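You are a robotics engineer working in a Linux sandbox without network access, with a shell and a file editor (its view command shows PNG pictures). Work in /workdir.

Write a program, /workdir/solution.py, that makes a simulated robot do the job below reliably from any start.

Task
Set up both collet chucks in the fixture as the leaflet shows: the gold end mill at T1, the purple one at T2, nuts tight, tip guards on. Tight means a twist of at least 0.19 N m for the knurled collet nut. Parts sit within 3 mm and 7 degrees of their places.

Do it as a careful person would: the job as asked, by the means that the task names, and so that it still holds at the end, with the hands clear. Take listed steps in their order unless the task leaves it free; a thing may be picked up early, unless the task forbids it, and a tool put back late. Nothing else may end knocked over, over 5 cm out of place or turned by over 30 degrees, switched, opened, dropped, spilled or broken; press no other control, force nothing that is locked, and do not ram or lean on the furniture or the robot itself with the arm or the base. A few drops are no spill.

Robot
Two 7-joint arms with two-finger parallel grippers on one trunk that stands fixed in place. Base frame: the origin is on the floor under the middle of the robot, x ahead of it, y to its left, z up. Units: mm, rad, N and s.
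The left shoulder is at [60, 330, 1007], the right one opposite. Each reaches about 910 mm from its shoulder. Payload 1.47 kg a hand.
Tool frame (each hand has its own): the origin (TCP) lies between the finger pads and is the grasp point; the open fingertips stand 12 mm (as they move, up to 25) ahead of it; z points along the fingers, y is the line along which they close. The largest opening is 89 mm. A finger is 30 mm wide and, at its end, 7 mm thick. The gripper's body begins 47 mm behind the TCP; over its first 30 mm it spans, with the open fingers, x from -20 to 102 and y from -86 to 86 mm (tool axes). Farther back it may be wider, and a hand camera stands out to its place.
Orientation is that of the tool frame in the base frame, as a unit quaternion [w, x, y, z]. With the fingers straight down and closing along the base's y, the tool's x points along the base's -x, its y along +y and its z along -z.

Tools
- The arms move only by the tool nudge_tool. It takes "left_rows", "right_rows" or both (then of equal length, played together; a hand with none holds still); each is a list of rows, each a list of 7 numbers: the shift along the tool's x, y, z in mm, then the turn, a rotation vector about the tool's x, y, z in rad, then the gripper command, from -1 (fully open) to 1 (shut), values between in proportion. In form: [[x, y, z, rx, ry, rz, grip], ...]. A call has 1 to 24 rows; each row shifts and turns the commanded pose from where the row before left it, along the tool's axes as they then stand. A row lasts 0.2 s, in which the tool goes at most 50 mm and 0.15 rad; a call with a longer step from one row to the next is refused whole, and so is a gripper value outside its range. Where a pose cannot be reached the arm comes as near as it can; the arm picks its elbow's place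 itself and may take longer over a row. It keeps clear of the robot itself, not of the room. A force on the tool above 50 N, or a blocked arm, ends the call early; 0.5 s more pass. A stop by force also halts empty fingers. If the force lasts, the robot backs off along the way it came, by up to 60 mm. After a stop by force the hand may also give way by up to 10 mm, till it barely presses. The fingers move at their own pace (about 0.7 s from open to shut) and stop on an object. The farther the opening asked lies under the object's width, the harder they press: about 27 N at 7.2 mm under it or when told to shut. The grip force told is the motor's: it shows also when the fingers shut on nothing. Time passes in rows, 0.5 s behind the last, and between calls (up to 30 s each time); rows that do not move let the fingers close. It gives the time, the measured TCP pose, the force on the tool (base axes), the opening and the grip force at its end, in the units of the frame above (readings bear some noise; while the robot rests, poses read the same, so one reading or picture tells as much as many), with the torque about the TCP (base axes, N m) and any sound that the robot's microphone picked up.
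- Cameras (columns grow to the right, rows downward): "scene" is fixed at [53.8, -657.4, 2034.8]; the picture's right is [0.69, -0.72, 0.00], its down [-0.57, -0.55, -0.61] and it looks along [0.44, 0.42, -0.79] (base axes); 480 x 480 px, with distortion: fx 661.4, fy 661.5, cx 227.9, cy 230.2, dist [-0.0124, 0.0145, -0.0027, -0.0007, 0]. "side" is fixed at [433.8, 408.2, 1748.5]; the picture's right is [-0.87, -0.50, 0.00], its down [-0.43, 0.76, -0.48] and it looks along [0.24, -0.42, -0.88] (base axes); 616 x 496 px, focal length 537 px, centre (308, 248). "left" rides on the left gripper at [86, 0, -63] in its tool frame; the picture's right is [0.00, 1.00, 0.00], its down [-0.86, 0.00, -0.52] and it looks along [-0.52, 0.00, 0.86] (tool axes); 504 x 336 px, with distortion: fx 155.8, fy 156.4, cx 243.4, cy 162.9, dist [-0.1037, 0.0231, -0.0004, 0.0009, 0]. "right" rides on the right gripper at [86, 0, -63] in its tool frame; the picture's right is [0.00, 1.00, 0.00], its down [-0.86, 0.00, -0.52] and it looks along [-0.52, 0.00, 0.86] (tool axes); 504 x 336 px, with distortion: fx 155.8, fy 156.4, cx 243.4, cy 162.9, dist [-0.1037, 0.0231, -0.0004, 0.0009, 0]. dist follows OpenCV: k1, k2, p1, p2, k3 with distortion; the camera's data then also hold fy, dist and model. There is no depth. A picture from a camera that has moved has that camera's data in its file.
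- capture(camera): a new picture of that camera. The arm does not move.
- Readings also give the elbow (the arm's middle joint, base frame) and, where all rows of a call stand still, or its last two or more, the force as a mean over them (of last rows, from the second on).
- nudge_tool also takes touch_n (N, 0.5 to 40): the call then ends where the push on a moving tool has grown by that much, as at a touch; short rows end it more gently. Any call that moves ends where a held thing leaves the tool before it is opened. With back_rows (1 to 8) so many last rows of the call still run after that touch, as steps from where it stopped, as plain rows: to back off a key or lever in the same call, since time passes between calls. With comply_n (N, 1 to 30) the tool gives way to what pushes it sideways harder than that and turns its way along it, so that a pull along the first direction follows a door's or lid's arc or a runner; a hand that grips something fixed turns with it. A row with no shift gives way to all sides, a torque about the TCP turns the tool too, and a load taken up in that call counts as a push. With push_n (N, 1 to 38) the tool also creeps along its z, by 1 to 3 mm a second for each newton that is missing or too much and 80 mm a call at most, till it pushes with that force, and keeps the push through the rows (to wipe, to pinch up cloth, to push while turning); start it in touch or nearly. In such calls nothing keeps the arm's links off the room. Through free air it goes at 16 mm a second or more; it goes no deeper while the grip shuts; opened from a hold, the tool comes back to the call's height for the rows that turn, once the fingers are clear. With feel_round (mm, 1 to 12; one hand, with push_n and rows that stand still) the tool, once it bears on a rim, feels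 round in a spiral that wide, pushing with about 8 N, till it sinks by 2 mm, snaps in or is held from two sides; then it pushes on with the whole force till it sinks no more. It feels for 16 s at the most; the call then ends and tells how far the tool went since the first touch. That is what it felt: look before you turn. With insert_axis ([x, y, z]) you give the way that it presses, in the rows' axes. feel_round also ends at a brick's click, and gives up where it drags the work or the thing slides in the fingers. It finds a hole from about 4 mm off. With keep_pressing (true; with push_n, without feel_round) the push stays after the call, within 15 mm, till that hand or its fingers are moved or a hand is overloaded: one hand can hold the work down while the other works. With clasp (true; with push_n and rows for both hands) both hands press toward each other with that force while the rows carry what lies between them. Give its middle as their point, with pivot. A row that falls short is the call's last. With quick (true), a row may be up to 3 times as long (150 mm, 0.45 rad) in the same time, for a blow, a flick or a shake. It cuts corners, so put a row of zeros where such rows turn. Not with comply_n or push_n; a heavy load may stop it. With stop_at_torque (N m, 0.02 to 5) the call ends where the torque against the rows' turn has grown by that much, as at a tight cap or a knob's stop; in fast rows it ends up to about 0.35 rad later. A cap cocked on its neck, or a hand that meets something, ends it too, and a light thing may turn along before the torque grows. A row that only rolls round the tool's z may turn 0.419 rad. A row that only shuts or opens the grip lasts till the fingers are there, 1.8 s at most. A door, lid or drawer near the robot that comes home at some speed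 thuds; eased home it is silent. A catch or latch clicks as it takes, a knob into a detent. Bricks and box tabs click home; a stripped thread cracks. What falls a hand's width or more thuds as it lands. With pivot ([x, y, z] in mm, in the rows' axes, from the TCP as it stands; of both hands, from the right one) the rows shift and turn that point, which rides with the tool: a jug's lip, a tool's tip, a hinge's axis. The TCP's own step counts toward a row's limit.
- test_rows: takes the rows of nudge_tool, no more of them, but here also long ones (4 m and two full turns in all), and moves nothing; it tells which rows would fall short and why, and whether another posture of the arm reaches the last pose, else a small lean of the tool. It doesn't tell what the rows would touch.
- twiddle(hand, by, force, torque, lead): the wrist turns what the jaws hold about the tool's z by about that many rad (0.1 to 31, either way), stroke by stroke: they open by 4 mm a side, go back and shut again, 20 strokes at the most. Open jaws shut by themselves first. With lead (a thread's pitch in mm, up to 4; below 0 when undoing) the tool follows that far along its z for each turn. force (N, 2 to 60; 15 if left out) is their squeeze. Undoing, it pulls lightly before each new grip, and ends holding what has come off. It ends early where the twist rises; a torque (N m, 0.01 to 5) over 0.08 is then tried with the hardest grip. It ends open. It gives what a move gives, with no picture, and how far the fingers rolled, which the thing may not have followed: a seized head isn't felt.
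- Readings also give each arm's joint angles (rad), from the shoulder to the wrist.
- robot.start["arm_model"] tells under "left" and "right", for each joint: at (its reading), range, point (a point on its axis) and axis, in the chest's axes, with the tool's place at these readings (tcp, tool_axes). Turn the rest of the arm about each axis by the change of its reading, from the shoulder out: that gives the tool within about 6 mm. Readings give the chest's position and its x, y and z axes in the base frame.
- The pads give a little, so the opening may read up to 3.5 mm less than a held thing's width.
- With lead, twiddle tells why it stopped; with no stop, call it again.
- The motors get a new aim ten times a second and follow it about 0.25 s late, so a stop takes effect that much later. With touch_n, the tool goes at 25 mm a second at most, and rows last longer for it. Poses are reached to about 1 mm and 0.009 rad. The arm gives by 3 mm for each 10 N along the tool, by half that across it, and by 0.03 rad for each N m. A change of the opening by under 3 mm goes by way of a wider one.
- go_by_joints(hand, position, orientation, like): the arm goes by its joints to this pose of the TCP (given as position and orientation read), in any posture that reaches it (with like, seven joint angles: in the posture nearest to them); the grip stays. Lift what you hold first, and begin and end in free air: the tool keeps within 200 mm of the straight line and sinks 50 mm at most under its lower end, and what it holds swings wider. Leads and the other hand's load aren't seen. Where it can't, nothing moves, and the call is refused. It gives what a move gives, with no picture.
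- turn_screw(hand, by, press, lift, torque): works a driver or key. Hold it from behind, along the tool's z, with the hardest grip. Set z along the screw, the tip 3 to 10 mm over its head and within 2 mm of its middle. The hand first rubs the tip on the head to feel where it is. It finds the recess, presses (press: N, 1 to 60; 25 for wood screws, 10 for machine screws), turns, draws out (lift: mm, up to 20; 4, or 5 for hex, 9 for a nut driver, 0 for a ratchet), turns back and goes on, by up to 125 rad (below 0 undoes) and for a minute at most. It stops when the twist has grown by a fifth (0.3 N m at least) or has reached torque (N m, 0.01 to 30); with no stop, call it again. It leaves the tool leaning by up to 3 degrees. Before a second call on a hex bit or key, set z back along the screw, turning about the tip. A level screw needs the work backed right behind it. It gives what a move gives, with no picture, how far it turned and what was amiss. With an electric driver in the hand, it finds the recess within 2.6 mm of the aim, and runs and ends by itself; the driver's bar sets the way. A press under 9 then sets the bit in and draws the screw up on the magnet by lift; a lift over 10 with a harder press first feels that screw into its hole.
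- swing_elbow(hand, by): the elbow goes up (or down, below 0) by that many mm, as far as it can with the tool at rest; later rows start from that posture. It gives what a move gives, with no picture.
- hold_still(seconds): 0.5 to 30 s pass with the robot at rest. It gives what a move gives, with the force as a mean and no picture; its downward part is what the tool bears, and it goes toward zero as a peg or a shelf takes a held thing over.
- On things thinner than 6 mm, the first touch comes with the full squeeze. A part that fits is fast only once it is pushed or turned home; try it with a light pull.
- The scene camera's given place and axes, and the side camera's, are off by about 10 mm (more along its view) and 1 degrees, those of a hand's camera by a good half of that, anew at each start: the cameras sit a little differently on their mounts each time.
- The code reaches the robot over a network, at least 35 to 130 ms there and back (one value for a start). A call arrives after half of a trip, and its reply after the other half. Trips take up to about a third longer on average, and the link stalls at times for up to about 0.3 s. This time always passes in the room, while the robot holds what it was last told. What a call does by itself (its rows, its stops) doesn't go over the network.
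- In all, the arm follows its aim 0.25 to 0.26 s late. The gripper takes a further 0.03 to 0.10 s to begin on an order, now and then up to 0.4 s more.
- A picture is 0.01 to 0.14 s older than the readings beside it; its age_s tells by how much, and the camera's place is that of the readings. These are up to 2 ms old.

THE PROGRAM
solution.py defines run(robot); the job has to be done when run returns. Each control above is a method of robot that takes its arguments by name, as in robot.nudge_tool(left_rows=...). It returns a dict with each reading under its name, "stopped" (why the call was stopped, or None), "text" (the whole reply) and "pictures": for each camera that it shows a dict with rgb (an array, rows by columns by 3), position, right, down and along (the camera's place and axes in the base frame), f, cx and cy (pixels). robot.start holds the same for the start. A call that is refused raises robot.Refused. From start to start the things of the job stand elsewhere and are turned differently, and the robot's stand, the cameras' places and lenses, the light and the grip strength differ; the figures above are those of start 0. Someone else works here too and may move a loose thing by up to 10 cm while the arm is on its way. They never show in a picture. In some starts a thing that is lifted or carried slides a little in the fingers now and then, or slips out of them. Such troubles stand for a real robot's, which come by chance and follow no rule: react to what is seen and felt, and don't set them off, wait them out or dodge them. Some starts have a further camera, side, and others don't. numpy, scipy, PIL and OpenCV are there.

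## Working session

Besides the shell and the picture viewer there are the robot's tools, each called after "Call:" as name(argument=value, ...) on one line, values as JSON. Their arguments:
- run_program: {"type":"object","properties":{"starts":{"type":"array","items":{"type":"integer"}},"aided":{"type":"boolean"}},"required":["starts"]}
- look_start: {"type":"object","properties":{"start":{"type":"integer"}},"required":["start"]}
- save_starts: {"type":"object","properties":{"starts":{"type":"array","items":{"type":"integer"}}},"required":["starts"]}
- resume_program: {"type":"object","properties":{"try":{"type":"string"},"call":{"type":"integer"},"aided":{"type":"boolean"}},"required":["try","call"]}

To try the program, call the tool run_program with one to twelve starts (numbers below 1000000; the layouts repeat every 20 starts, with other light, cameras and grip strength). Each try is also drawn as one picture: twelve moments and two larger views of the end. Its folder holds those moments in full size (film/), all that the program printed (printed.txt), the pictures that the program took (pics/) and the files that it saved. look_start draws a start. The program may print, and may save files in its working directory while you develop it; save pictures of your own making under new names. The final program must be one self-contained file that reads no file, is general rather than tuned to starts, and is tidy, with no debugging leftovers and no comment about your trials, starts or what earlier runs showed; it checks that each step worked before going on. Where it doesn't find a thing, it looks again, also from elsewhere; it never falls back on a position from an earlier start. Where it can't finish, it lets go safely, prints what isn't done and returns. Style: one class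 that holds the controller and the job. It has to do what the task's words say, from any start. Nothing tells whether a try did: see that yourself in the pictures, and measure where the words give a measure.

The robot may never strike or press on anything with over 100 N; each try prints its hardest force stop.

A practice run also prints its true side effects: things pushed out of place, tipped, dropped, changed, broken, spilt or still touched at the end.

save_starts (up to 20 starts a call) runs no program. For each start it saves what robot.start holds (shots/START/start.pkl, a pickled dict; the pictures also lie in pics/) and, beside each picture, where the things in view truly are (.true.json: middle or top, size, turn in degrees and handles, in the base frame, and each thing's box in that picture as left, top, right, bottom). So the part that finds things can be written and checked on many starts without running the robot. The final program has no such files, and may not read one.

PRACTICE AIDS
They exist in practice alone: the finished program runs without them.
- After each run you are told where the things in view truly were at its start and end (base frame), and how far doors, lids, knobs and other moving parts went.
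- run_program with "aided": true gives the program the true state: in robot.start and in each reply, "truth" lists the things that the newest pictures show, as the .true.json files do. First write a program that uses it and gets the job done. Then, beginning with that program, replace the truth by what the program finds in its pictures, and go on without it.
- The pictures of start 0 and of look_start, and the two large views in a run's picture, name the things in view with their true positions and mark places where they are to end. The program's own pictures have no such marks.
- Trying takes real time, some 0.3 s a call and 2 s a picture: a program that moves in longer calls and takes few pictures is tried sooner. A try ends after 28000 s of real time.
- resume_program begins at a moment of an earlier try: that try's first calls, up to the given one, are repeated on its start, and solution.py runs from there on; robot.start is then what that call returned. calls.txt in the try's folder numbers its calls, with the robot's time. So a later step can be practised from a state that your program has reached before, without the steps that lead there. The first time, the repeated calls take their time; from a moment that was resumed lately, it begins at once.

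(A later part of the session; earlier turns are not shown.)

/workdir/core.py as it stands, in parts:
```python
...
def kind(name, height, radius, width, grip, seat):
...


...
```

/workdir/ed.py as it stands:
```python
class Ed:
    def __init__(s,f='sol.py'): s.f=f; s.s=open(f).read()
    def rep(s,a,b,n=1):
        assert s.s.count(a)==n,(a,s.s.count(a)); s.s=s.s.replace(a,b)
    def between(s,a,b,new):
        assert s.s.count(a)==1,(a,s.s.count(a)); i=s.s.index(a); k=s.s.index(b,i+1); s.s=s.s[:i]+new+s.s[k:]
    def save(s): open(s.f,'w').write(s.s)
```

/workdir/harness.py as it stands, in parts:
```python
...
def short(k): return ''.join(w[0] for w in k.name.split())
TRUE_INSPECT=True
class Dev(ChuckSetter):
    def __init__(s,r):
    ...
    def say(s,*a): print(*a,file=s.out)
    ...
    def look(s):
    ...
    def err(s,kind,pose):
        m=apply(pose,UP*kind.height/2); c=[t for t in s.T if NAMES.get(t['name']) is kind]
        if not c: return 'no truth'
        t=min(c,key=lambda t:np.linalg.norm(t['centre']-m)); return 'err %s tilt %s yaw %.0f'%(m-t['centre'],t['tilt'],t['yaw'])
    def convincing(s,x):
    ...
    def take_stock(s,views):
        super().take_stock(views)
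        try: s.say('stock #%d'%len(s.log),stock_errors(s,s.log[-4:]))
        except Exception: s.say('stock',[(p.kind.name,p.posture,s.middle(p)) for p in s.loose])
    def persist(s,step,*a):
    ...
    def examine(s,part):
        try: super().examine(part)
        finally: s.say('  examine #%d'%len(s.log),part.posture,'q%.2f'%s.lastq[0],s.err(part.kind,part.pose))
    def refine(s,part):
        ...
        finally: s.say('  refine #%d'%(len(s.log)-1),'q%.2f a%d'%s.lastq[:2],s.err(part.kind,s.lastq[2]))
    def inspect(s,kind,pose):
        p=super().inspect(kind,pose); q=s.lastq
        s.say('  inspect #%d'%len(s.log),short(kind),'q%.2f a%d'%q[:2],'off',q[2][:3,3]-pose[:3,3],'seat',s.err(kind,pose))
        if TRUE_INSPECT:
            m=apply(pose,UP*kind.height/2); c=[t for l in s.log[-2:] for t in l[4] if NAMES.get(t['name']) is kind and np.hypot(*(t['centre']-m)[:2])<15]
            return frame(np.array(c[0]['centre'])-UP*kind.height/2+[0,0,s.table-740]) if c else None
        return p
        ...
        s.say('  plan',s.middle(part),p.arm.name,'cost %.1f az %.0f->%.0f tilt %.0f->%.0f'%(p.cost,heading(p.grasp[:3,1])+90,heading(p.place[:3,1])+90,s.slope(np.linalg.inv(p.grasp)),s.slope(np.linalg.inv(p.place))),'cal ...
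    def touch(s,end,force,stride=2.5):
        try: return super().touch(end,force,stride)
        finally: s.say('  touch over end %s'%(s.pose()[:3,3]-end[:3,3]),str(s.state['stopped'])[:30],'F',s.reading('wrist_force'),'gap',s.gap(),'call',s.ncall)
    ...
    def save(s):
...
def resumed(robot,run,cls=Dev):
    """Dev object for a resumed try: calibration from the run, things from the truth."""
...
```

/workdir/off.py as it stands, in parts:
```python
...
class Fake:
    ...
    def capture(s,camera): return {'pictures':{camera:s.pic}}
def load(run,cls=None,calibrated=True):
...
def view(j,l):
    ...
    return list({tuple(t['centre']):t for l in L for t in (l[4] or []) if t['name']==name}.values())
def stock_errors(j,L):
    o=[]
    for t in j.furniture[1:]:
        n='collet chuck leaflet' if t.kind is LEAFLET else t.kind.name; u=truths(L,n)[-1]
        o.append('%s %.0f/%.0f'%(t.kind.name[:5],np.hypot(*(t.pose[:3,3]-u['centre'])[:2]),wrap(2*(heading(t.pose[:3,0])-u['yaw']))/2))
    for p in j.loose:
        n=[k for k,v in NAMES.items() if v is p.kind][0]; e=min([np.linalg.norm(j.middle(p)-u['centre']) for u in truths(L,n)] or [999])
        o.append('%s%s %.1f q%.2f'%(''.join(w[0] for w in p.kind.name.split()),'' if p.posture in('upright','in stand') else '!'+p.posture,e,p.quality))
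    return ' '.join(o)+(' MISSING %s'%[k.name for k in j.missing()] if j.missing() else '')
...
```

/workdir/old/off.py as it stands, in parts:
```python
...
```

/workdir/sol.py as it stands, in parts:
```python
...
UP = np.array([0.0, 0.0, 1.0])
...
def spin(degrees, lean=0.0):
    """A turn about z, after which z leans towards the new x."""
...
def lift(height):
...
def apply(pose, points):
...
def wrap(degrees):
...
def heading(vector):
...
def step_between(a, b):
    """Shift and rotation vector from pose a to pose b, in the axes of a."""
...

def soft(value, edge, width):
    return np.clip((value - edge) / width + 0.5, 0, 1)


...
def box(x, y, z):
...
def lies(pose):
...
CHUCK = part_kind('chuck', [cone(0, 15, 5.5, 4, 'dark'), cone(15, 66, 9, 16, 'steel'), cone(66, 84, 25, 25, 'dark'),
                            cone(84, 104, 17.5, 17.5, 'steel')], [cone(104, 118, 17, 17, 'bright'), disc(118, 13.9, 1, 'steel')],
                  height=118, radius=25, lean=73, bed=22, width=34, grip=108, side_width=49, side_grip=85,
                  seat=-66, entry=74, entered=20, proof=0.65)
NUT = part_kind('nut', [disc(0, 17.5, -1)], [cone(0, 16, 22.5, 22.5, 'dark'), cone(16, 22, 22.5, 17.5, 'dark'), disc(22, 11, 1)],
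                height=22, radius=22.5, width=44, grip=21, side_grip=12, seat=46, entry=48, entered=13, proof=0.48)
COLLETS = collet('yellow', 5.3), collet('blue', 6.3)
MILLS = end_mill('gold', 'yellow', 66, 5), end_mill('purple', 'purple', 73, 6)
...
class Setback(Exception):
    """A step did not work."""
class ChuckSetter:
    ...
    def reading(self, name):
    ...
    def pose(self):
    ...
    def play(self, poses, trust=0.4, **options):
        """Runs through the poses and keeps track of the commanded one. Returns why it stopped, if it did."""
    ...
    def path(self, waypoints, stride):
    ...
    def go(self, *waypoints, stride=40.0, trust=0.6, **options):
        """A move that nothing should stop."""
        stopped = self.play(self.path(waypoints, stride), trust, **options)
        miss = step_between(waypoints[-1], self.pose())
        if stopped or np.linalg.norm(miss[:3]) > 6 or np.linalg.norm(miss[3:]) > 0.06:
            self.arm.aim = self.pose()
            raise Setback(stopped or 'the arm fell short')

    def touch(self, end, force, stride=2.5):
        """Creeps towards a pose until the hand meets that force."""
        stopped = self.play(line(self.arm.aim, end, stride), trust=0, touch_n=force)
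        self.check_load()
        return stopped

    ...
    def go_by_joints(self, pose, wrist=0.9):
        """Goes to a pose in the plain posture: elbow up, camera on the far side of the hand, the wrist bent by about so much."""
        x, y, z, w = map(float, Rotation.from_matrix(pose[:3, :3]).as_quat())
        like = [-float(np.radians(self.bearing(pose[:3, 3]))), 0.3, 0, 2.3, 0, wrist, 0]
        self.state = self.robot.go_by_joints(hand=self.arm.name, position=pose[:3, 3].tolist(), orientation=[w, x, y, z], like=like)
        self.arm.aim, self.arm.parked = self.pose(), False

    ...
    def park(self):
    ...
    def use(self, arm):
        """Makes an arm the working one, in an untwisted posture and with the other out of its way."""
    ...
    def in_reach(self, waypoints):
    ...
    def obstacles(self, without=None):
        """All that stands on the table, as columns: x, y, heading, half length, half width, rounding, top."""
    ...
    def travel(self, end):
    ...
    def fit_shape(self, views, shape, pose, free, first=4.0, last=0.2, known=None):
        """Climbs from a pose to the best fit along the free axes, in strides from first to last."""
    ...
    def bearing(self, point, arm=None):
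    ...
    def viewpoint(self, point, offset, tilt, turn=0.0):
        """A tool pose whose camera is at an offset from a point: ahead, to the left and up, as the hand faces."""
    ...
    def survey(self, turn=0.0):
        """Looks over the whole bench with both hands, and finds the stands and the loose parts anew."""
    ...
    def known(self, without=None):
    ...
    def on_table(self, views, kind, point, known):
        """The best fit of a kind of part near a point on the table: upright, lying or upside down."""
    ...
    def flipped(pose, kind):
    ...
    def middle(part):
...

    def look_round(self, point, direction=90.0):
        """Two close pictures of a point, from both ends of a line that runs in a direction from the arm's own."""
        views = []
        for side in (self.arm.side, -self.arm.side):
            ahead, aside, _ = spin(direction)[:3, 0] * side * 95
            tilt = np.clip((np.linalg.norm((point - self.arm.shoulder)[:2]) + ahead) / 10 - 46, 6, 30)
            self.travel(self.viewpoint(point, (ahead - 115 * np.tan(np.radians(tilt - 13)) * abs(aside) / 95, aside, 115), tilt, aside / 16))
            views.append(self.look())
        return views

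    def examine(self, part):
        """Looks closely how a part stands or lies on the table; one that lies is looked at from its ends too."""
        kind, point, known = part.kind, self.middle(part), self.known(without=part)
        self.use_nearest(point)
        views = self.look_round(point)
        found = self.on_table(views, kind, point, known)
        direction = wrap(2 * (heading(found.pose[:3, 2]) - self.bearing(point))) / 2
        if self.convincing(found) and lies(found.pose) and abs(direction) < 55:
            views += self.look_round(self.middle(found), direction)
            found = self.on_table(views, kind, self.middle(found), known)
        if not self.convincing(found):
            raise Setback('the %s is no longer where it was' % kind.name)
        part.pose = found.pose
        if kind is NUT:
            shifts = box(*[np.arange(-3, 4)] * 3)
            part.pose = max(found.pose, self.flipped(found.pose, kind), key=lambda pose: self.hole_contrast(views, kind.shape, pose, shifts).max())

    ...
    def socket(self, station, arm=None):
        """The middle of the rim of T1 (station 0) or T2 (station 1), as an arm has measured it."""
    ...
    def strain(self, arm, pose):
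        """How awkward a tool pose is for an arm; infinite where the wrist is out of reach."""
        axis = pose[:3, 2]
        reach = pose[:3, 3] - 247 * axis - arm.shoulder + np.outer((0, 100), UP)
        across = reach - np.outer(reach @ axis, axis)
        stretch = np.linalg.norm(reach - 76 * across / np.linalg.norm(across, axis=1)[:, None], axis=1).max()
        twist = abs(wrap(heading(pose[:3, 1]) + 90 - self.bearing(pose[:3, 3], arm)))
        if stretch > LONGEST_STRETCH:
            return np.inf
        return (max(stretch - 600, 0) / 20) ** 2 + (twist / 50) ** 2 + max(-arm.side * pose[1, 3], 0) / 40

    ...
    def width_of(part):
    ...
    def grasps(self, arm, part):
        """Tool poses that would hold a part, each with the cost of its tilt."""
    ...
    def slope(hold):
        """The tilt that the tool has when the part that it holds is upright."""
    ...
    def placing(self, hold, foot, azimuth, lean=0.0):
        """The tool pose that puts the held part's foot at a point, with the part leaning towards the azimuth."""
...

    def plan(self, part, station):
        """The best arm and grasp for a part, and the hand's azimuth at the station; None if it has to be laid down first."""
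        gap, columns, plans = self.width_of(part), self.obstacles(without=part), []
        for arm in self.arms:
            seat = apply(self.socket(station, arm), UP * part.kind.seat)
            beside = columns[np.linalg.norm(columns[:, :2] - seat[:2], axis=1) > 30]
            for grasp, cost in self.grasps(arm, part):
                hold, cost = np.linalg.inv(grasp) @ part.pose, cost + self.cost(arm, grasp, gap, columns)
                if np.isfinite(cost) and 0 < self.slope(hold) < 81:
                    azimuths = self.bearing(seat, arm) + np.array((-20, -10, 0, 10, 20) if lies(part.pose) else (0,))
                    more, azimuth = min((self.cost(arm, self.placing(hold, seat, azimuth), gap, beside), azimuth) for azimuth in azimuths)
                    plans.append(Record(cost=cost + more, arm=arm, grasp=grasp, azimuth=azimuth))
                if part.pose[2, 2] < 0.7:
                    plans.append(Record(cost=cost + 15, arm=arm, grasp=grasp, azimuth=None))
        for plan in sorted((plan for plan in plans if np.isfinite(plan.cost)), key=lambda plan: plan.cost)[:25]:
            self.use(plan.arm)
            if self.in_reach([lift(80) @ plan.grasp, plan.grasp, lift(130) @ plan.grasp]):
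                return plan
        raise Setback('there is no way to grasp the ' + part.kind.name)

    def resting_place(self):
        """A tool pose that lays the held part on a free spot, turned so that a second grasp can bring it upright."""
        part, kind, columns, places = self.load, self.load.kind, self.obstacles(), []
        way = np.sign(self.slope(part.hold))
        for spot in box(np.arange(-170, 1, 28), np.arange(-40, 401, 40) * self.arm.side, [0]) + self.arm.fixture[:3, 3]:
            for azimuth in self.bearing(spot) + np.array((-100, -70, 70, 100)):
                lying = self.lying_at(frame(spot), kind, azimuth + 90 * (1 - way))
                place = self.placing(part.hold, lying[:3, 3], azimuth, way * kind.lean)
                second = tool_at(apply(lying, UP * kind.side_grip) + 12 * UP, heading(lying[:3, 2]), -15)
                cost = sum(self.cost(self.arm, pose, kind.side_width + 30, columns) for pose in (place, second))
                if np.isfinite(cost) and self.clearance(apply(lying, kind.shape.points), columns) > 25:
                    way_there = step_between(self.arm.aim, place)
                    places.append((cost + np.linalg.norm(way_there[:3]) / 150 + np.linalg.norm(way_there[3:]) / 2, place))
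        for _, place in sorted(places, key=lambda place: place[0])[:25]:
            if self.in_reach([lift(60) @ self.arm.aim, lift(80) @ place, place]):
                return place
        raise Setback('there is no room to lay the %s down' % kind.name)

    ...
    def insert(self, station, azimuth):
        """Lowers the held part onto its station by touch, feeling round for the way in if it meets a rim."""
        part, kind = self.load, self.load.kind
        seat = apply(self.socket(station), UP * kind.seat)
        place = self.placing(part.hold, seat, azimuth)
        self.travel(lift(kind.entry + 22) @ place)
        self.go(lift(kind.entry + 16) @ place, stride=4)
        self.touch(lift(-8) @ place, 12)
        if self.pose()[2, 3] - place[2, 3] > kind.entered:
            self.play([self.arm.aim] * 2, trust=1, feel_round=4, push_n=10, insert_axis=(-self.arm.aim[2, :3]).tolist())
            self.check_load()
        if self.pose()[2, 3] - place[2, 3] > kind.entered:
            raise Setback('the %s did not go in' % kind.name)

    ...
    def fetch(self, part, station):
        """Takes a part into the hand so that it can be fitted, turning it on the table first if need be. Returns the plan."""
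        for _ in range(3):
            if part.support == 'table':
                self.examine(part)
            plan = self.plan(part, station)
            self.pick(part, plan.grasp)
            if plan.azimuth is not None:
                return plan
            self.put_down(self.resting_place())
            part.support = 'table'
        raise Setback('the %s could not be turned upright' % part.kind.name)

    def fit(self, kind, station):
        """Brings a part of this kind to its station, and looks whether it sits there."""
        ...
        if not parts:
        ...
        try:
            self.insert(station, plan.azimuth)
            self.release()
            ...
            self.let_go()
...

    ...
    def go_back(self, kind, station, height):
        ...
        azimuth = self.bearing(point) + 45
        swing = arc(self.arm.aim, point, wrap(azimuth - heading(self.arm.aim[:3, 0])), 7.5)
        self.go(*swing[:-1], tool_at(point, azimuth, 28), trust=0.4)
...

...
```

```bash
cd /workdir && cat > e1.py <<'E'
from ed import Ed
e=Ed()
e.rep("like = [-float(np.radians(self.bearing(pose[:3, 3]))), 0.3,","like = [-self.arm.side * float(np.radians(self.bearing(pose[:3, 3]))), 0,")
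e.rep("entered=13, proof","entered=5, proof")
e.rep("""> kind.entered:
            raise Setback""","""> max(kind.entered, 13):
            raise Setback""")
e.between("    def look_round(self","    def examine(self",'''    def look_from(self, point, direction):
        """A close picture of a point, from its far side (direction 0), its left (90) or its right (-90)."""
        ahead, aside, _ = spin(direction)[:3, 0]
        tilt = np.clip(np.linalg.norm((point - self.arm.shoulder)[:2]) / 10 - 46, 6, 30)
        back = 115 * np.tan(np.radians(tilt - 13)) * abs(aside)
        self.travel(self.viewpoint(point, (95 * ahead - back, 95 * aside, 115), tilt, 6 * aside))
        return self.look()

    def look_round(self, point):
        return [self.look_from(point, 90 * side) for side in (self.arm.side, -self.arm.side)]

''')
e.rep("views += self.look_round(self.middle(found), direction)","views.append(self.look_from(self.middle(found), direction))")
e.rep("is looked at from its ends too","is looked at from one end too")
e.rep('''def soft(value''','''def azimuth_of(tool):
    return heading(tool[:3, 1]) + 90


def soft(value''')
e.rep("wrap(heading(pose[:3, 1]) + 90 - self.bearing","wrap(azimuth_of(pose) - self.bearing")
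e.rep("wrap(azimuth - heading(self.arm.aim[:3, 0]))","wrap(azimuth - azimuth_of(self.arm.aim))")
e.between("    def plan(self, part, station):","    def resting_place(",'''    def plan(self, part, station):
        """The best arm and grasp for a part, with the tool's pose at the station, or None if it has to be laid down first."""
        gap, columns, plans = self.width_of(part), self.obstacles(without=part), []
        for arm in self.arms:
            seat = apply(self.socket(station, arm), UP * part.kind.seat)
            beside = columns[np.linalg.norm(columns[:, :2] - seat[:2], axis=1) > 30]
            for grasp, cost in self.grasps(arm, part):
                hold, cost = np.linalg.inv(grasp) @ part.pose, cost + self.cost(arm, grasp, gap, columns)
                if np.isfinite(cost) and 0 < self.slope(hold) < 81:
                    places = [self.placing(hold, seat, self.bearing(seat, arm) + turn)
                              for turn in ((0, -10, 10, -20, 20) if lies(part.pose) else (0,))]
                    costs = [self.cost(arm, place, gap, beside) for place in places]
                    plans.append(Record(cost=cost + min(costs), arm=arm, grasp=grasp, place=places[np.argmin(costs)]))
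                if part.pose[2, 2] < 0.7:
                    plans.append(Record(cost=cost + 15, arm=arm, grasp=grasp, place=None))
        for plan in sorted((plan for plan in plans if np.isfinite(plan.cost)), key=lambda plan: plan.cost)[:25]:
            self.use(plan.arm)
            way = [lift(80) @ plan.grasp, plan.grasp, lift(130) @ plan.grasp]
            if self.in_reach(way + ([lift(125) @ plan.place, plan.place] if part.pose[2, 2] > 0.7 else [])):
                return plan
        raise Setback('there is no way to grasp the ' + part.kind.name)

''')
e.rep("if plan.azimuth is not None:","if plan.place is not None:")
e.rep("self.insert(station, plan.azimuth)","self.insert(station, azimuth_of(plan.place))")
e.save()
e=Ed('harness.py')
e.rep("TRUE_INSPECT=True\n","")
e.between("    def inspect(s,kind,pose):","    def touch(",'''    def fit_shape(s,*a,**k):
        f=super().fit_shape(*a,**k); s.fits=getattr(s,'fits',[])[-3:]+[f]; return f
    def hole_contrast(s,*a):
        c=super().hole_contrast(*a); s.hc=getattr(s,'hc',[])[-1:]+[round(float(c.max()),2)]; return c
    def inspect(s,kind,station):
        o=None
        try: o=super().inspect(kind,station); return o
        finally: s.say('  inspect #%d'%len(s.log),short(kind),'q',s.hc[-1] if kind is CHUCK else ' '.join('%.2f'%f.quality for f in s.fits),'off',o,'seat',s.err(kind,s.socket(station)@lift(kind.seat)))
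    def plan(s,part,station):
        p=super().plan(part,station); pl=p.grasp if p.place is None else p.place
        s.say('  plan',s.middle(part),p.arm.name,'cost %.1f az %.0f->%.0f tilt %.0f->%.0f'%(p.cost,azimuth_of(p.grasp),azimuth_of(pl),s.slope(np.linalg.inv(p.grasp)),s.slope(np.linalg.inv(pl))),'RELAY' if p.place is None else '','call',s.ncall); return p
    def resting_place(s):
        p=super().resting_place(); s.say('  rest',p[:3,3],'az %.0f tilt %.0f'%(azimuth_of(p),s.slope(np.linalg.inv(p))),'call',s.ncall); return p
    def go_by_joints(s,pose,wrist=.9):
        super().go_by_joints(pose,wrist)
        if wrist!=.9: s.say('  bend',np.degrees(s.reading('joint angles')).round(),'gap',s.gap(),'t',s.state['t'])
''')
e.rep("part.posture,'q%.2f'%s.lastq[0]","posture(part),'q%.2f'%s.lastq[0],s.hc if part.kind is NUT and hasattr(s,'hc') else ''")
e.rep("p.posture","posture(p)")
e.rep("'err %s tilt %s yaw %.0f'%(m-t['centre'],t['tilt'],t['yaw'])","'err %s tilt %s yaw %.0f'%(m-t['centre'],t['tilt'],t['yaw'])+(' hd %.0f'%heading(pose[:3,2]) if lies(pose) else '')")
e.save()
e=Ed('off.py')
e.rep("'' if p.posture in('upright','in stand') else '!'+p.posture","'' if posture(p)=='up' else '!'+posture(p)")
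e.rep("def stock_errors","def posture(p): return 'lying' if lies(p.pose) else 'up' if p.pose[2,2]>0 else 'inverted'\ndef stock_errors")
e.save()
E
python e1.py && cat > t1.py <<'E'
from off import *
for run,pairs in (('017_start7',[(80,81)]),('021_start7',[(54,55),(63,64)]),('021_start10',[(55,56)])):
    j,L=load(run)
    for a,b in pairs:
        V=[view(j,L[a]),view(j,L[b])]
        t=min([t for t in L[b][4] if t['name']=='knurled collet nut' and t['centre'][2]<800],key=lambda t:np.linalg.norm(t['centre']-V[1].camera[:3,3]))
        f=j.on_table(V,NUT,np.array(t['centre']),j.known())
        sh=box(*[np.arange(-3,4)]*3)
        print(run,t['tilt'],posture(f),j.middle(f)-t['centre'],[j.hole_contrast(V,NUT.shape,p,sh).max() for p in (f.pose,j.flipped(f.pose,NUT))])
j,L=load('021_start9')
print([(i,l[0]) for i,l in enumerate(L) if 52<i<70])
E
OMP_NUM_THREADS=1 python t1.py; cat solution.py; grep -n "gem" runs/021_start9/dev.txt | cut -c1-150 | head; sed -n '215,245p' runs/021_start9/calls.txt | cut -c1-150
```

```text
017_start7 180 up [ 3.5   0.5  -0.92] [np.float32(0.45675427), np.float32(0.7457185)]
021_start7 0 up [-1.   -1.   -0.36] [np.float32(0.9225173), np.float32(0.33405292)]
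021_start7 0 up [ 0.   -0.5  -0.36] [np.float32(0.8781698), np.float32(0.3460384)]
021_start10 0 up [-0.5   1.   -0.65] [np.float32(0.8245271), np.float32(0.30477077)]
[(53, 'fit pick refine gem'), (54, 'fit pick refine gem'), (55, 'fit inspect look_round gem'), (56, 'fit inspect look_round gem'), (57, 'run persist survey gem'), (58, 'run persist survey gem'), (59, 'run persist survey gem'), (60, 'run persist survey gem'), (61, 'fit examine look_round gem'), (62, 'fit examine look_round gem'), (63, 'run persist survey gem'), (64, 'run persist survey gem'), (65, 'run persist survey gem'), (66, 'run persist survey gem'), (67, 'fit examine look_round gem'), (68, 'fit examine look_round gem'), (69, 'run persist survey gem')]
import sys; sys.path.insert(0,'/workdir')
from harness import run
7:stock #16 leafl 3/0 chuck 4/-0 end m 1/-1 c 0.8 q0.71 c 0.6 q0.68 pem 2.1 q0.31 gem 0.7 q0.35 n 1.6 q0.58 n 0.9 q0.39 btg 0.3 q0.60 ytg 0.7 q0.69 bc
40:stock #38 leafl 3/0 chuck 3/0 end m 1/-1 pem 2.3 q0.33 gem 0.7 q0.36 n 0.7 q0.57 n 1.0 q0.40 btg 0.6 q0.67 ytg 0.6 q0.71 bc 0.5 q0.26 yc 0.8 q0.26
58:STEP fit gem 0 t 311.2 call 209
66:  inspect #57 gem q0.17 a433 off [ -3.   -1.5 -20.5] seat err [-19.9 210.9 137.6] tilt 90 yaw -163
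68:stock #61 leafl 3/0 chuck 4/0 end m 1/-1 pem 1.9 q0.31 n 0.9 q0.56 n 1.2 q0.37 gem!lying 1.1 q0.45 btg 0.6 q0.65 ytg 0.6 q0.71
71:stock #67 leafl 3/0 chuck 3/1 end m 1/-1 pem 1.6 q0.27 n 1.7 q0.51 n 0.9 q0.58 gem!lying 0.6 q0.46 btg 0.6 q0.67 ytg 0.4 q0.73
74:stock #73 leafl 4/0 chuck 3/1 end m 2/-0 pem 2.3 q0.27 n 0.9 q0.55 n 0.9 q0.24 gem!lying 0.8 q0.40 btg 0.4 q0.65 ytg 0.6 q0.69
77:stock #79 leafl 3/0 chuck 4/-0 end m 5/0 pem 1.6 q0.31 n 0.5 q0.57 n 1.8 q0.38 gem!lying 0.7 q0.41 btg 0.3 q0.62 ytg 0.7 q0.68
80:stock #85 leafl 3/0 chuck 3/1 end m 3/-0 pem 3.0 q0.30 n 1.7 q0.63 n 0.8 q0.56 gem!lying 0.9 q0.47 ytg 0.4 q0.75 btg 0.3 q0.55
83:stock #91 leafl 2/0 chuck 2/2 end m 1/0 pem 3.0 q0.28 n 1.1 q0.52 n 0.5 q0.20 gem!lying 0.7 q0.44 btg 0.3 q0.65 ytg 0.7 q0.67
215 316.2 s capture
216 318.6 s nudge_tool
217 318.6 s capture
218 319.8 s nudge_tool
219 323.3 s nudge_tool
220 324.2 s nudge_tool
221 325.4 s nudge_tool
222 326.6 s nudge_tool
223 328.1 s nudge_tool
224 328.2 s capture
225 330.0 s nudge_tool
226 330.0 s capture
227 331.2 s nudge_tool
228 332.0 s nudge_tool
229 334.1 s nudge_tool
230 334.2 s capture
231 335.9 s nudge_tool
232 336.0 s capture
233 337.6 s nudge_tool
234 338.4 s go_by_joints
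235 341.1 s nudge_tool
236 341.2 s capture
237 343.1 s nudge_tool
238 343.2 s capture
239 347.9 s nudge_tool
240 348.7 s go_by_joints
241 351.6 s nudge_tool
242 351.7 s capture
243 353.6 s nudge_tool
244 353.7 s capture
245 354.9 s nudge_tool
```

```bash
cd /workdir && cp solution.py dev_solution.py && cp sol.py solution.py
```

```text
(no output)
```

Call:
run_program(starts=[21])

```text
start 21: the program ran to its end; ended at 799 s after 470 calls; force stops 0; side effects: none; picture: runs/022_start21/film.png
truly, at the start (base frame, mm): collet chuck middle [738.0, 273.0, 807.0], turned -50.0 degrees; yellow ringed collet middle [657.0, -187.0, 758.0], turned 111.0 degrees; gold coated end mill middle [778.0, -322.0, 779.0], turned 70.0 degrees; yellow tip guard middle [605.0, -226.0, 752.0], turned 76.0 degrees; collet chuck middle [705.0, 189.0, 807.0], turned -8.0 degrees; blue ringed collet middle [606.0, -288.0, 758.0], turned 103.0 degrees; purple coated end mill middle [759.0, -374.0, 782.0], turned 110.0 degrees; blue tip guard middle [595.0, -338.0, 752.0], turned 75.0 degrees; knurled collet nut middle [569.0, 105.0, 751.0], turned 114.0 degrees; knurled collet nut middle [529.0, 232.0, 751.0], turned 97.0 degrees
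truly, at the end (base frame, mm): collet chuck middle [723.0, 5.0, 817.0], turned -92.0 degrees; yellow ringed collet middle [724.0, 5.0, 868.0], turned 115.0 degrees; gold coated end mill middle [723.0, 5.0, 883.0], turned 105.0 degrees; yellow tip guard middle [723.0, 5.0, 906.0], turned 93.0 degrees; collet chuck middle [723.0, -114.0, 817.0], turned -92.0 degrees; blue ringed collet middle [723.0, -114.0, 868.0], turned 72.0 degrees; purple coated end mill middle [724.0, -113.0, 886.0], turned 128.0 degrees; blue tip guard middle [724.0, -113.0, 913.0], turned 94.0 degrees; knurled collet nut middle [723.0, -114.0, 876.0], turned 97.0 degrees; knurled collet nut middle [723.0, 5.0, 876.0], turned 83.0 degrees; chuck stand middle [722.0, 231.0, 777.0], turned -112.0 degrees; end mill stand middle [768.0, -348.0, 755.0], turned -111.0 degrees
the arm fell short
```

```bash
cd /workdir && cmp sol.py solution.py && cp sol.py old/sol_022.py; ls runs/022_start21 | head; cat runs/022_start21/printed.txt; grep -n -B8 -A4 "SETBACK" runs/021_start10/dev.txt | cut -c1-200
```

```text
calls.txt
film
film.png
pics
printed.txt
solution.py
the arm fell short
71-  refine #57 q0.69 a1773 err [ 0.5 -0.8 -0.7] tilt 0 yaw 122
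72-  refine #58 q0.77 a2756 err [-0.3 -1.3 -0.7] tilt 0 yaw 122
73-  touch over end [1.  0.9 7.6] stopped in row 4 (right hand): F [-1.5  0.1 -0.7] gap 43.7 call 244
74-  release foot [ 724.3 -114.1  869. ] gap 43.7
75-  inspect #61 n q0.71 a5040 off [1.  0.5 0. ] seat err [-0.7 -1.  -0.6] tilt 0 yaw 94
76-STEP tighten  1 t 386.3 call 251
77-  stroke -5 dz 0.0 stopped in row 3 (right hand): the torque grew by the amount twist -0.01 F [-0.3 -0.1  0.3] call 304
78- tw0.04 tw0.29 tw0.34
79:  SETBACK the arm fell short t 544.6 call 316 [ 0.2  0.3  0.2  1.9 -0.2  0.5  0.2] 88.9
80-stock #66 leafl 2/0 chuck 1/-3 end m 5/1 n 1.7 q0.60 ytg 1.2 q0.77 btg 1.2 q0.63
81-  stroke -1 dz -0.2 stopped in row 2 (right hand): the torque grew by the amount twist -0.05 F [-1.3 -0.7  1.6] call 335
82- tw0.16 tw0.02 tw0.32
83-  inspect #68 n q0.69 a4744 off [ 0.  0. -5.] seat err [ 0.3 -0.   4.4] tilt 0 yaw 96
```

View /workdir/runs/022_start21/film.png

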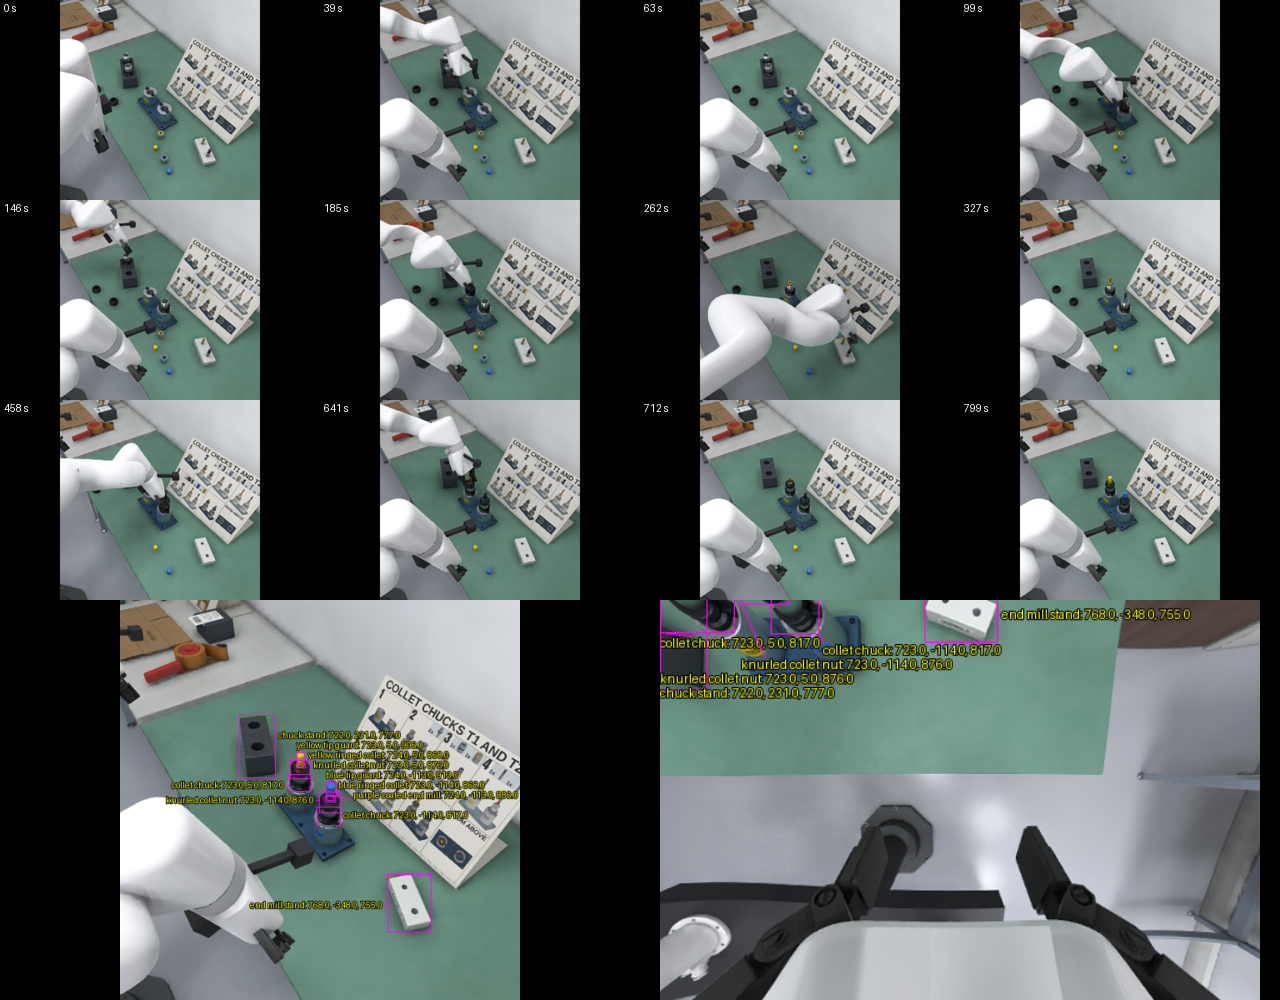

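```bash
cd /workdir && sed -n '305,322p' runs/021_start10/calls.txt | cut -c1-200; grep -n -v "nudge_tool$\|capture$" runs/022_start21/calls.txt | cut -c1-140 | tail -32; ls runs/022_start21/pics | tail -60 | tr '\n' ' '; python - <<'E'
import pickle,numpy as np
np.set_printoptions(precision=2,suppress=True,linewidth=200)
L=pickle.load(open('/workdir/runs/021_start10/log.pkl','rb'))
for i in range(58,69):
    l=L[i]; print(i,l[0],l[3]['t'],l[3][l[1]+'_position'],np.degrees(l[3][l[1]+'_joint angles']).round())
E
```

```text
305 531.8 s nudge_tool
306 532.8 s nudge_tool
307 534.3 s nudge_tool
308 535.3 s nudge_tool
309 536.4 s nudge_tool
310 537.4 s nudge_tool
311 538.4 s nudge_tool
312 539.6 s nudge_tool
313 540.9 s nudge_tool
314 542.7 s nudge_tool
315 542.8 s capture
316 544.6 s nudge_tool
317 545.9 s nudge_tool
318 546.7 s nudge_tool
319 548.5 s nudge_tool
320 548.6 s capture
321 550.6 s nudge_tool
322 550.7 s capture
1:1 3.5 s go_by_joints
2:2 6.9 s go_by_joints
5:5 8.8 s go_by_joints
8:8 10.6 s go_by_joints
26:26 35.5 s go_by_joints
48:48 64.3 s go_by_joints
54:54 73.8 s go_by_joints
55:55 73.9 s test_rows
76:76 110.3 s go_by_joints
94:94 143.7 s go_by_joints
95:95 143.8 s test_rows
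131:131 200.6 s go_by_joints
136:136 205.2 s test_rows
159:159 234.8 s test_rows
178:178 259.1 s test_rows
198:198 286.9 s test_rows
219:219 319.3 s go_by_joints
225:225 328.2 s go_by_joints
226:226 328.3 s test_rows
313:313 519.6 s go_by_joints
318:318 523.9 s test_rows
405:405 711.8 s go_by_joints
410:410 716.3 s test_rows
439:439 757.2 s go_by_joints
445:445 766.4 s go_by_joints
450:450 770.9 s test_rows
470:470 798.7 s go_by_joints
353_right.json 353_right.png 355_right.json 355_right.png 359_left.json 359_left.png 361_left.json 361_left.png 364_left.json 364_left.png 367_left.json 367_left.png 369_left.json 369_left.png 380_left.json 380_left.png 382_left.json 382_left.png 450_left.json 450_left.png 452_left.json 452_left.png 457_right.json 457_right.png 459_right.json 459_right.png 462_right.json 462_right.png 465_right.json 465_right.png 467_right.json 467_right.png 476_right.json 476_right.png 478_right.json 478_right.png 480_right.json 480_right.png 486_right.json 486_right.png 488_right.json 488_right.png 492_left.json 492_left.png 494_left.json 494_left.png 498_right.json 498_right.png 500_right.json 500_right.png 503_right.json 503_right.png 506_right.json 506_right.png 508_right.json 508_right.png 518_right.json 518_right.png 520_right.json 520_right.png 58 fit pick refine n 364.7 [574.2, 94.9, 768.5] [ 21.  43.  19. 100. -36.  16.  25.]
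59 fit inspect look_round n 384.3 [670.0, -222.1, 917.3] [-12.  19.  23. 112. -13.  28.   7.]
60 fit inspect look_round n 386.3 [616.6, -61.3, 910.2] [  2.  20.  25. 112. -19.  27.  16.]
61 height_of inspect look_round  542.7 [669.9, -225.5, 914.6] [ -1.  18.  11. 113.  -4.  26.  -0.]
62 run persist survey  548.5 [633.9, -161.2, 962.9] [  5.   9.  12. 117.  -3.  28.   2.]
63 run persist survey  550.6 [552.5, -315.5, 963.9] [ -3. -10.   4. 139.   1.  25.  -1.]
64 run persist survey  556.0 [635.8, 55.2, 961.5] [  1.  18.  26. 107. -15.  32.  10.]
65 run persist survey  558.2 [554.5, 218.1, 965.8] [ -9.  -8.  22. 136.   7.  26.  -6.]
66 height_of inspect look_round  583.6 [669.4, -224.8, 914.4] [ 15.  17.  -6. 113.   6.  26.  -6.]
67 height_of inspect look_round  585.6 [616.7, -59.6, 911.1] [ 28.  18.  -2. 113.  -2.  26.   4.]
68 fit examine look_round n 592.3 [527.1, 304.1, 792.5] [-11.  14.  13. 136.  -6.  24.  -0.]
```

```bash
cd /workdir && cat > e1.py <<'E'
from ed import Ed
e=Ed()
e.between('''        """A move that nothing should stop."""''','''    def touch(self''','''        """A move that nothing should stop. A small miss at its end is made good once."""
        for tolerated in (20, 0):
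            stopped = self.play(self.path(waypoints, stride), trust, **options)
            miss = np.linalg.norm(step_between(waypoints[-1], self.pose()) * (1, 1, 1, 100, 100, 100))
            if miss < 6 and not stopped:
                return
            self.arm.aim, waypoints = self.pose(), waypoints[-1:]
            if stopped or miss > tolerated:
                raise Setback(stopped or 'the arm fell short')

''')
e.save()
e=Ed('harness.py')
e.rep("    def touch(s,","""    def play(s,poses,trust=.4,**k):
        r=super().play(poses,trust,**k); m=step_between(poses[-1],s.pose())*(1,1,1,100,100,100)
        if not r and np.linalg.norm(m)>5 and 'feel_round' not in k: s.say('    miss',m,'rows',len(poses),'call',s.ncall,np.degrees(s.reading('joint angles')).round(),[l[:150] for l in s.state['text'].split('\\n') if 'short' in l])
        return r
    def touch(s,""")
e.s+='''def fitted_from_truth(j):
    T={tuple(t['centre']):t for c in ('scene','left','right') for t in (j.robot.capture(camera=c).get('truth') or [])}
    return T
def set_fitted(j,items):
    for kind,st in items: j.fitted.append(Record(kind=kind,pose=j.socket(st)@lift(kind.seat),support='station'))
'''
e.save()
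E
python e1.py; cat > solution.py <<'E'
import sys; sys.path.insert(0,'/workdir')
from harness import *
def run(robot):
    j=resumed(robot,'021_start9')
    set_fitted(j,[(CHUCK,0),(CHUCK,1),(COLLETS[0],0),(COLLETS[1],1)])
    try:
        j.survey(); j.persist(j.fit,MILLS[0],0); j.park()
    except Exception: j.say(traceback.format_exc())
    j.save()
E
```

```text
(no output)
```

Call:
resume_program(try="021_start9", call=228, aided=true)

```text
start 9: the program ran to its end; ended at 521 s after 138 calls; force stops 0; side effects: none; picture: runs/023_start9/film.png
truly, at the start (base frame, mm): collet chuck middle [699.0, 231.0, 807.0], turned -47.0 degrees; yellow ringed collet middle [579.0, -213.0, 758.0], turned 109.0 degrees; gold coated end mill middle [749.0, -298.0, 779.0], turned 120.0 degrees; yellow tip guard middle [653.0, -288.0, 752.0], turned 72.0 degrees; collet chuck middle [671.0, 146.0, 807.0], turned -5.0 degrees; blue ringed collet middle [707.0, -412.0, 758.0], turned 94.0 degrees; purple coated end mill middle [777.0, -347.0, 782.0], turned 160.0 degrees; blue tip guard middle [621.0, -236.0, 752.0], turned 95.0 degrees; knurled collet nut middle [573.0, 176.0, 751.0], turned 91.0 degrees; knurled collet nut middle [536.0, 276.0, 751.0], turned 95.0 degrees; chuck stand middle [685.0, 189.0, 777.0], turned -109.0 degrees
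truly, at the end (base frame, mm): collet chuck middle [724.0, 5.0, 817.0], turned -90.0 degrees; yellow ringed collet middle [724.0, 6.0, 868.0], turned 118.0 degrees; gold coated end mill middle [743.0, -206.0, 745.0], turned -163.0 degrees; yellow tip guard middle [653.0, -288.0, 752.0], turned 72.0 degrees; collet chuck middle [723.0, -115.0, 817.0], turned 90.0 degrees; blue ringed collet middle [723.0, -116.0, 868.0], turned 124.0 degrees; purple coated end mill middle [777.0, -347.0, 782.0], turned 160.0 degrees; blue tip guard middle [621.0, -236.0, 752.0], turned 95.0 degrees; knurled collet nut middle [573.0, 176.0, 751.0], turned 91.0 degrees; knurled collet nut middle [536.0, 276.0, 751.0], turned 95.0 degrees; chuck stand middle [685.0, 189.0, 777.0], turned -109.0 degrees; end mill stand middle [763.0, -323.0, 755.0], turned -60.0 degrees
```

```bash
cd /workdir && cat $(ls -d runs/* | tail -1)/dev.txt | cut -c1-230
```

```text
stock #4 leafl 2/0 chuck 3/0 end m 3/-1 pem 1.3 q0.30 n 0.7 q0.57 n 1.1 q0.39 gem!lying 0.4 q0.41 btg 0.4 q0.66 ytg 0.3 q0.70
STEP fit gem 0 t 344.6 call 10
  examine #6 lying q0.47  err [ 0.6 -0.9 -0.4] tilt 90 yaw -163 hd 108
  SETBACK there is no way to grasp the gold end mill t 355.5 call 16 [ 0.3  0.5  0.   2.  -0.1  0.2  0.1] 88.9
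stock #10 leafl 3/0 chuck 4/0 end m 1/-0 pem 1.7 q0.30 n 0.8 q0.57 n 0.7 q0.39 gem!lying 1.1 q0.47 btg 0.6 q0.63 ytg 0.6 q0.71
  examine #12 lying q0.47  err [ 0.5 -1.7 -0.4] tilt 90 yaw -163 hd 108
  SETBACK there is no way to grasp the gold end mill t 379.0 call 34 [ 0.3  0.5 -0.   2.  -0.   0.2  0.1] 88.9
stock #16 leafl 3/0 chuck 4/0 end m 1/-0 pem 2.1 q0.27 n 1.4 q0.58 n 1.8 q0.51 gem!lying 0.7 q0.44 btg 0.5 q0.65 ytg 0.4 q0.73
  examine #18 lying q0.46  err [ 1.  -0.7 -0.4] tilt 90 yaw -163 hd 108
  SETBACK there is no way to grasp the gold end mill t 403.0 call 52 [ 0.3  0.5  0.   2.  -0.1  0.2  0.1] 88.9
stock #22 leafl 3/0 chuck 3/1 end m 1/0 pem 1.4 q0.25 n 0.7 q0.55 n 1.1 q0.25 gem!lying 1.5 q0.41 btg 0.5 q0.62 ytg 0.9 q0.69
  examine #24 lying q0.47  err [ 0.7 -0.6 -0.4] tilt 90 yaw -163 hd 108
  SETBACK there is no way to grasp the gold end mill t 427.7 call 70 [ 0.3  0.5  0.   2.  -0.1  0.2  0.1] 88.9
stock #28 leafl 3/0 chuck 3/1 end m 1/-1 pem 2.7 q0.28 n 0.9 q0.57 n 0.7 q0.38 gem!lying 1.1 q0.44 btg 0.5 q0.65 ytg 0.6 q0.68
  examine #30 lying q0.44  err [ 0.5 -0.8 -0.4] tilt 90 yaw -163 hd 108
  SETBACK there is no way to grasp the gold end mill t 450.9 call 88 [ 0.3  0.5 -0.   2.  -0.1  0.2  0.1] 88.9
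stock #34 leafl 3/0 chuck 3/1 end m 2/-1 pem 2.8 q0.36 n 1.2 q0.61 n 0.7 q0.55 gem!lying 1.2 q0.47 ytg 0.6 q0.74 btg 0.7 q0.60
  examine #36 lying q0.46  err [ 0.3 -1.1 -0.4] tilt 90 yaw -163 hd 108
  SETBACK there is no way to grasp the gold end mill t 475.8 call 106 [ 0.3  0.5  0.   2.  -0.1  0.2  0.1] 88.9
stock #40 leafl 3/0 chuck 3/2 end m 2/0 pem 1.1 q0.22 n 1.0 q0.52 n 0.7 q0.21 btg 1.3 q0.66 gem!lying 0.8 q0.40 ytg 0.5 q0.68
  examine #42 lying q0.49  err [ 0.2 -0.1 -0.4] tilt 90 yaw -163 hd 108
  SETBACK there is no way to grasp the gold end mill t 501.4 call 124 [ 0.3  0.5 -0.   2.  -0.1  0.2  0.1] 88.9
stock #46 leafl 3/0 chuck 4/0 end m 1/-1 pem 2.0 q0.31 n 1.0 q0.58 n 1.0 q0.39 gem!lying 1.0 q0.42 btg 0.6 q0.65 ytg 0.6 q0.68
```

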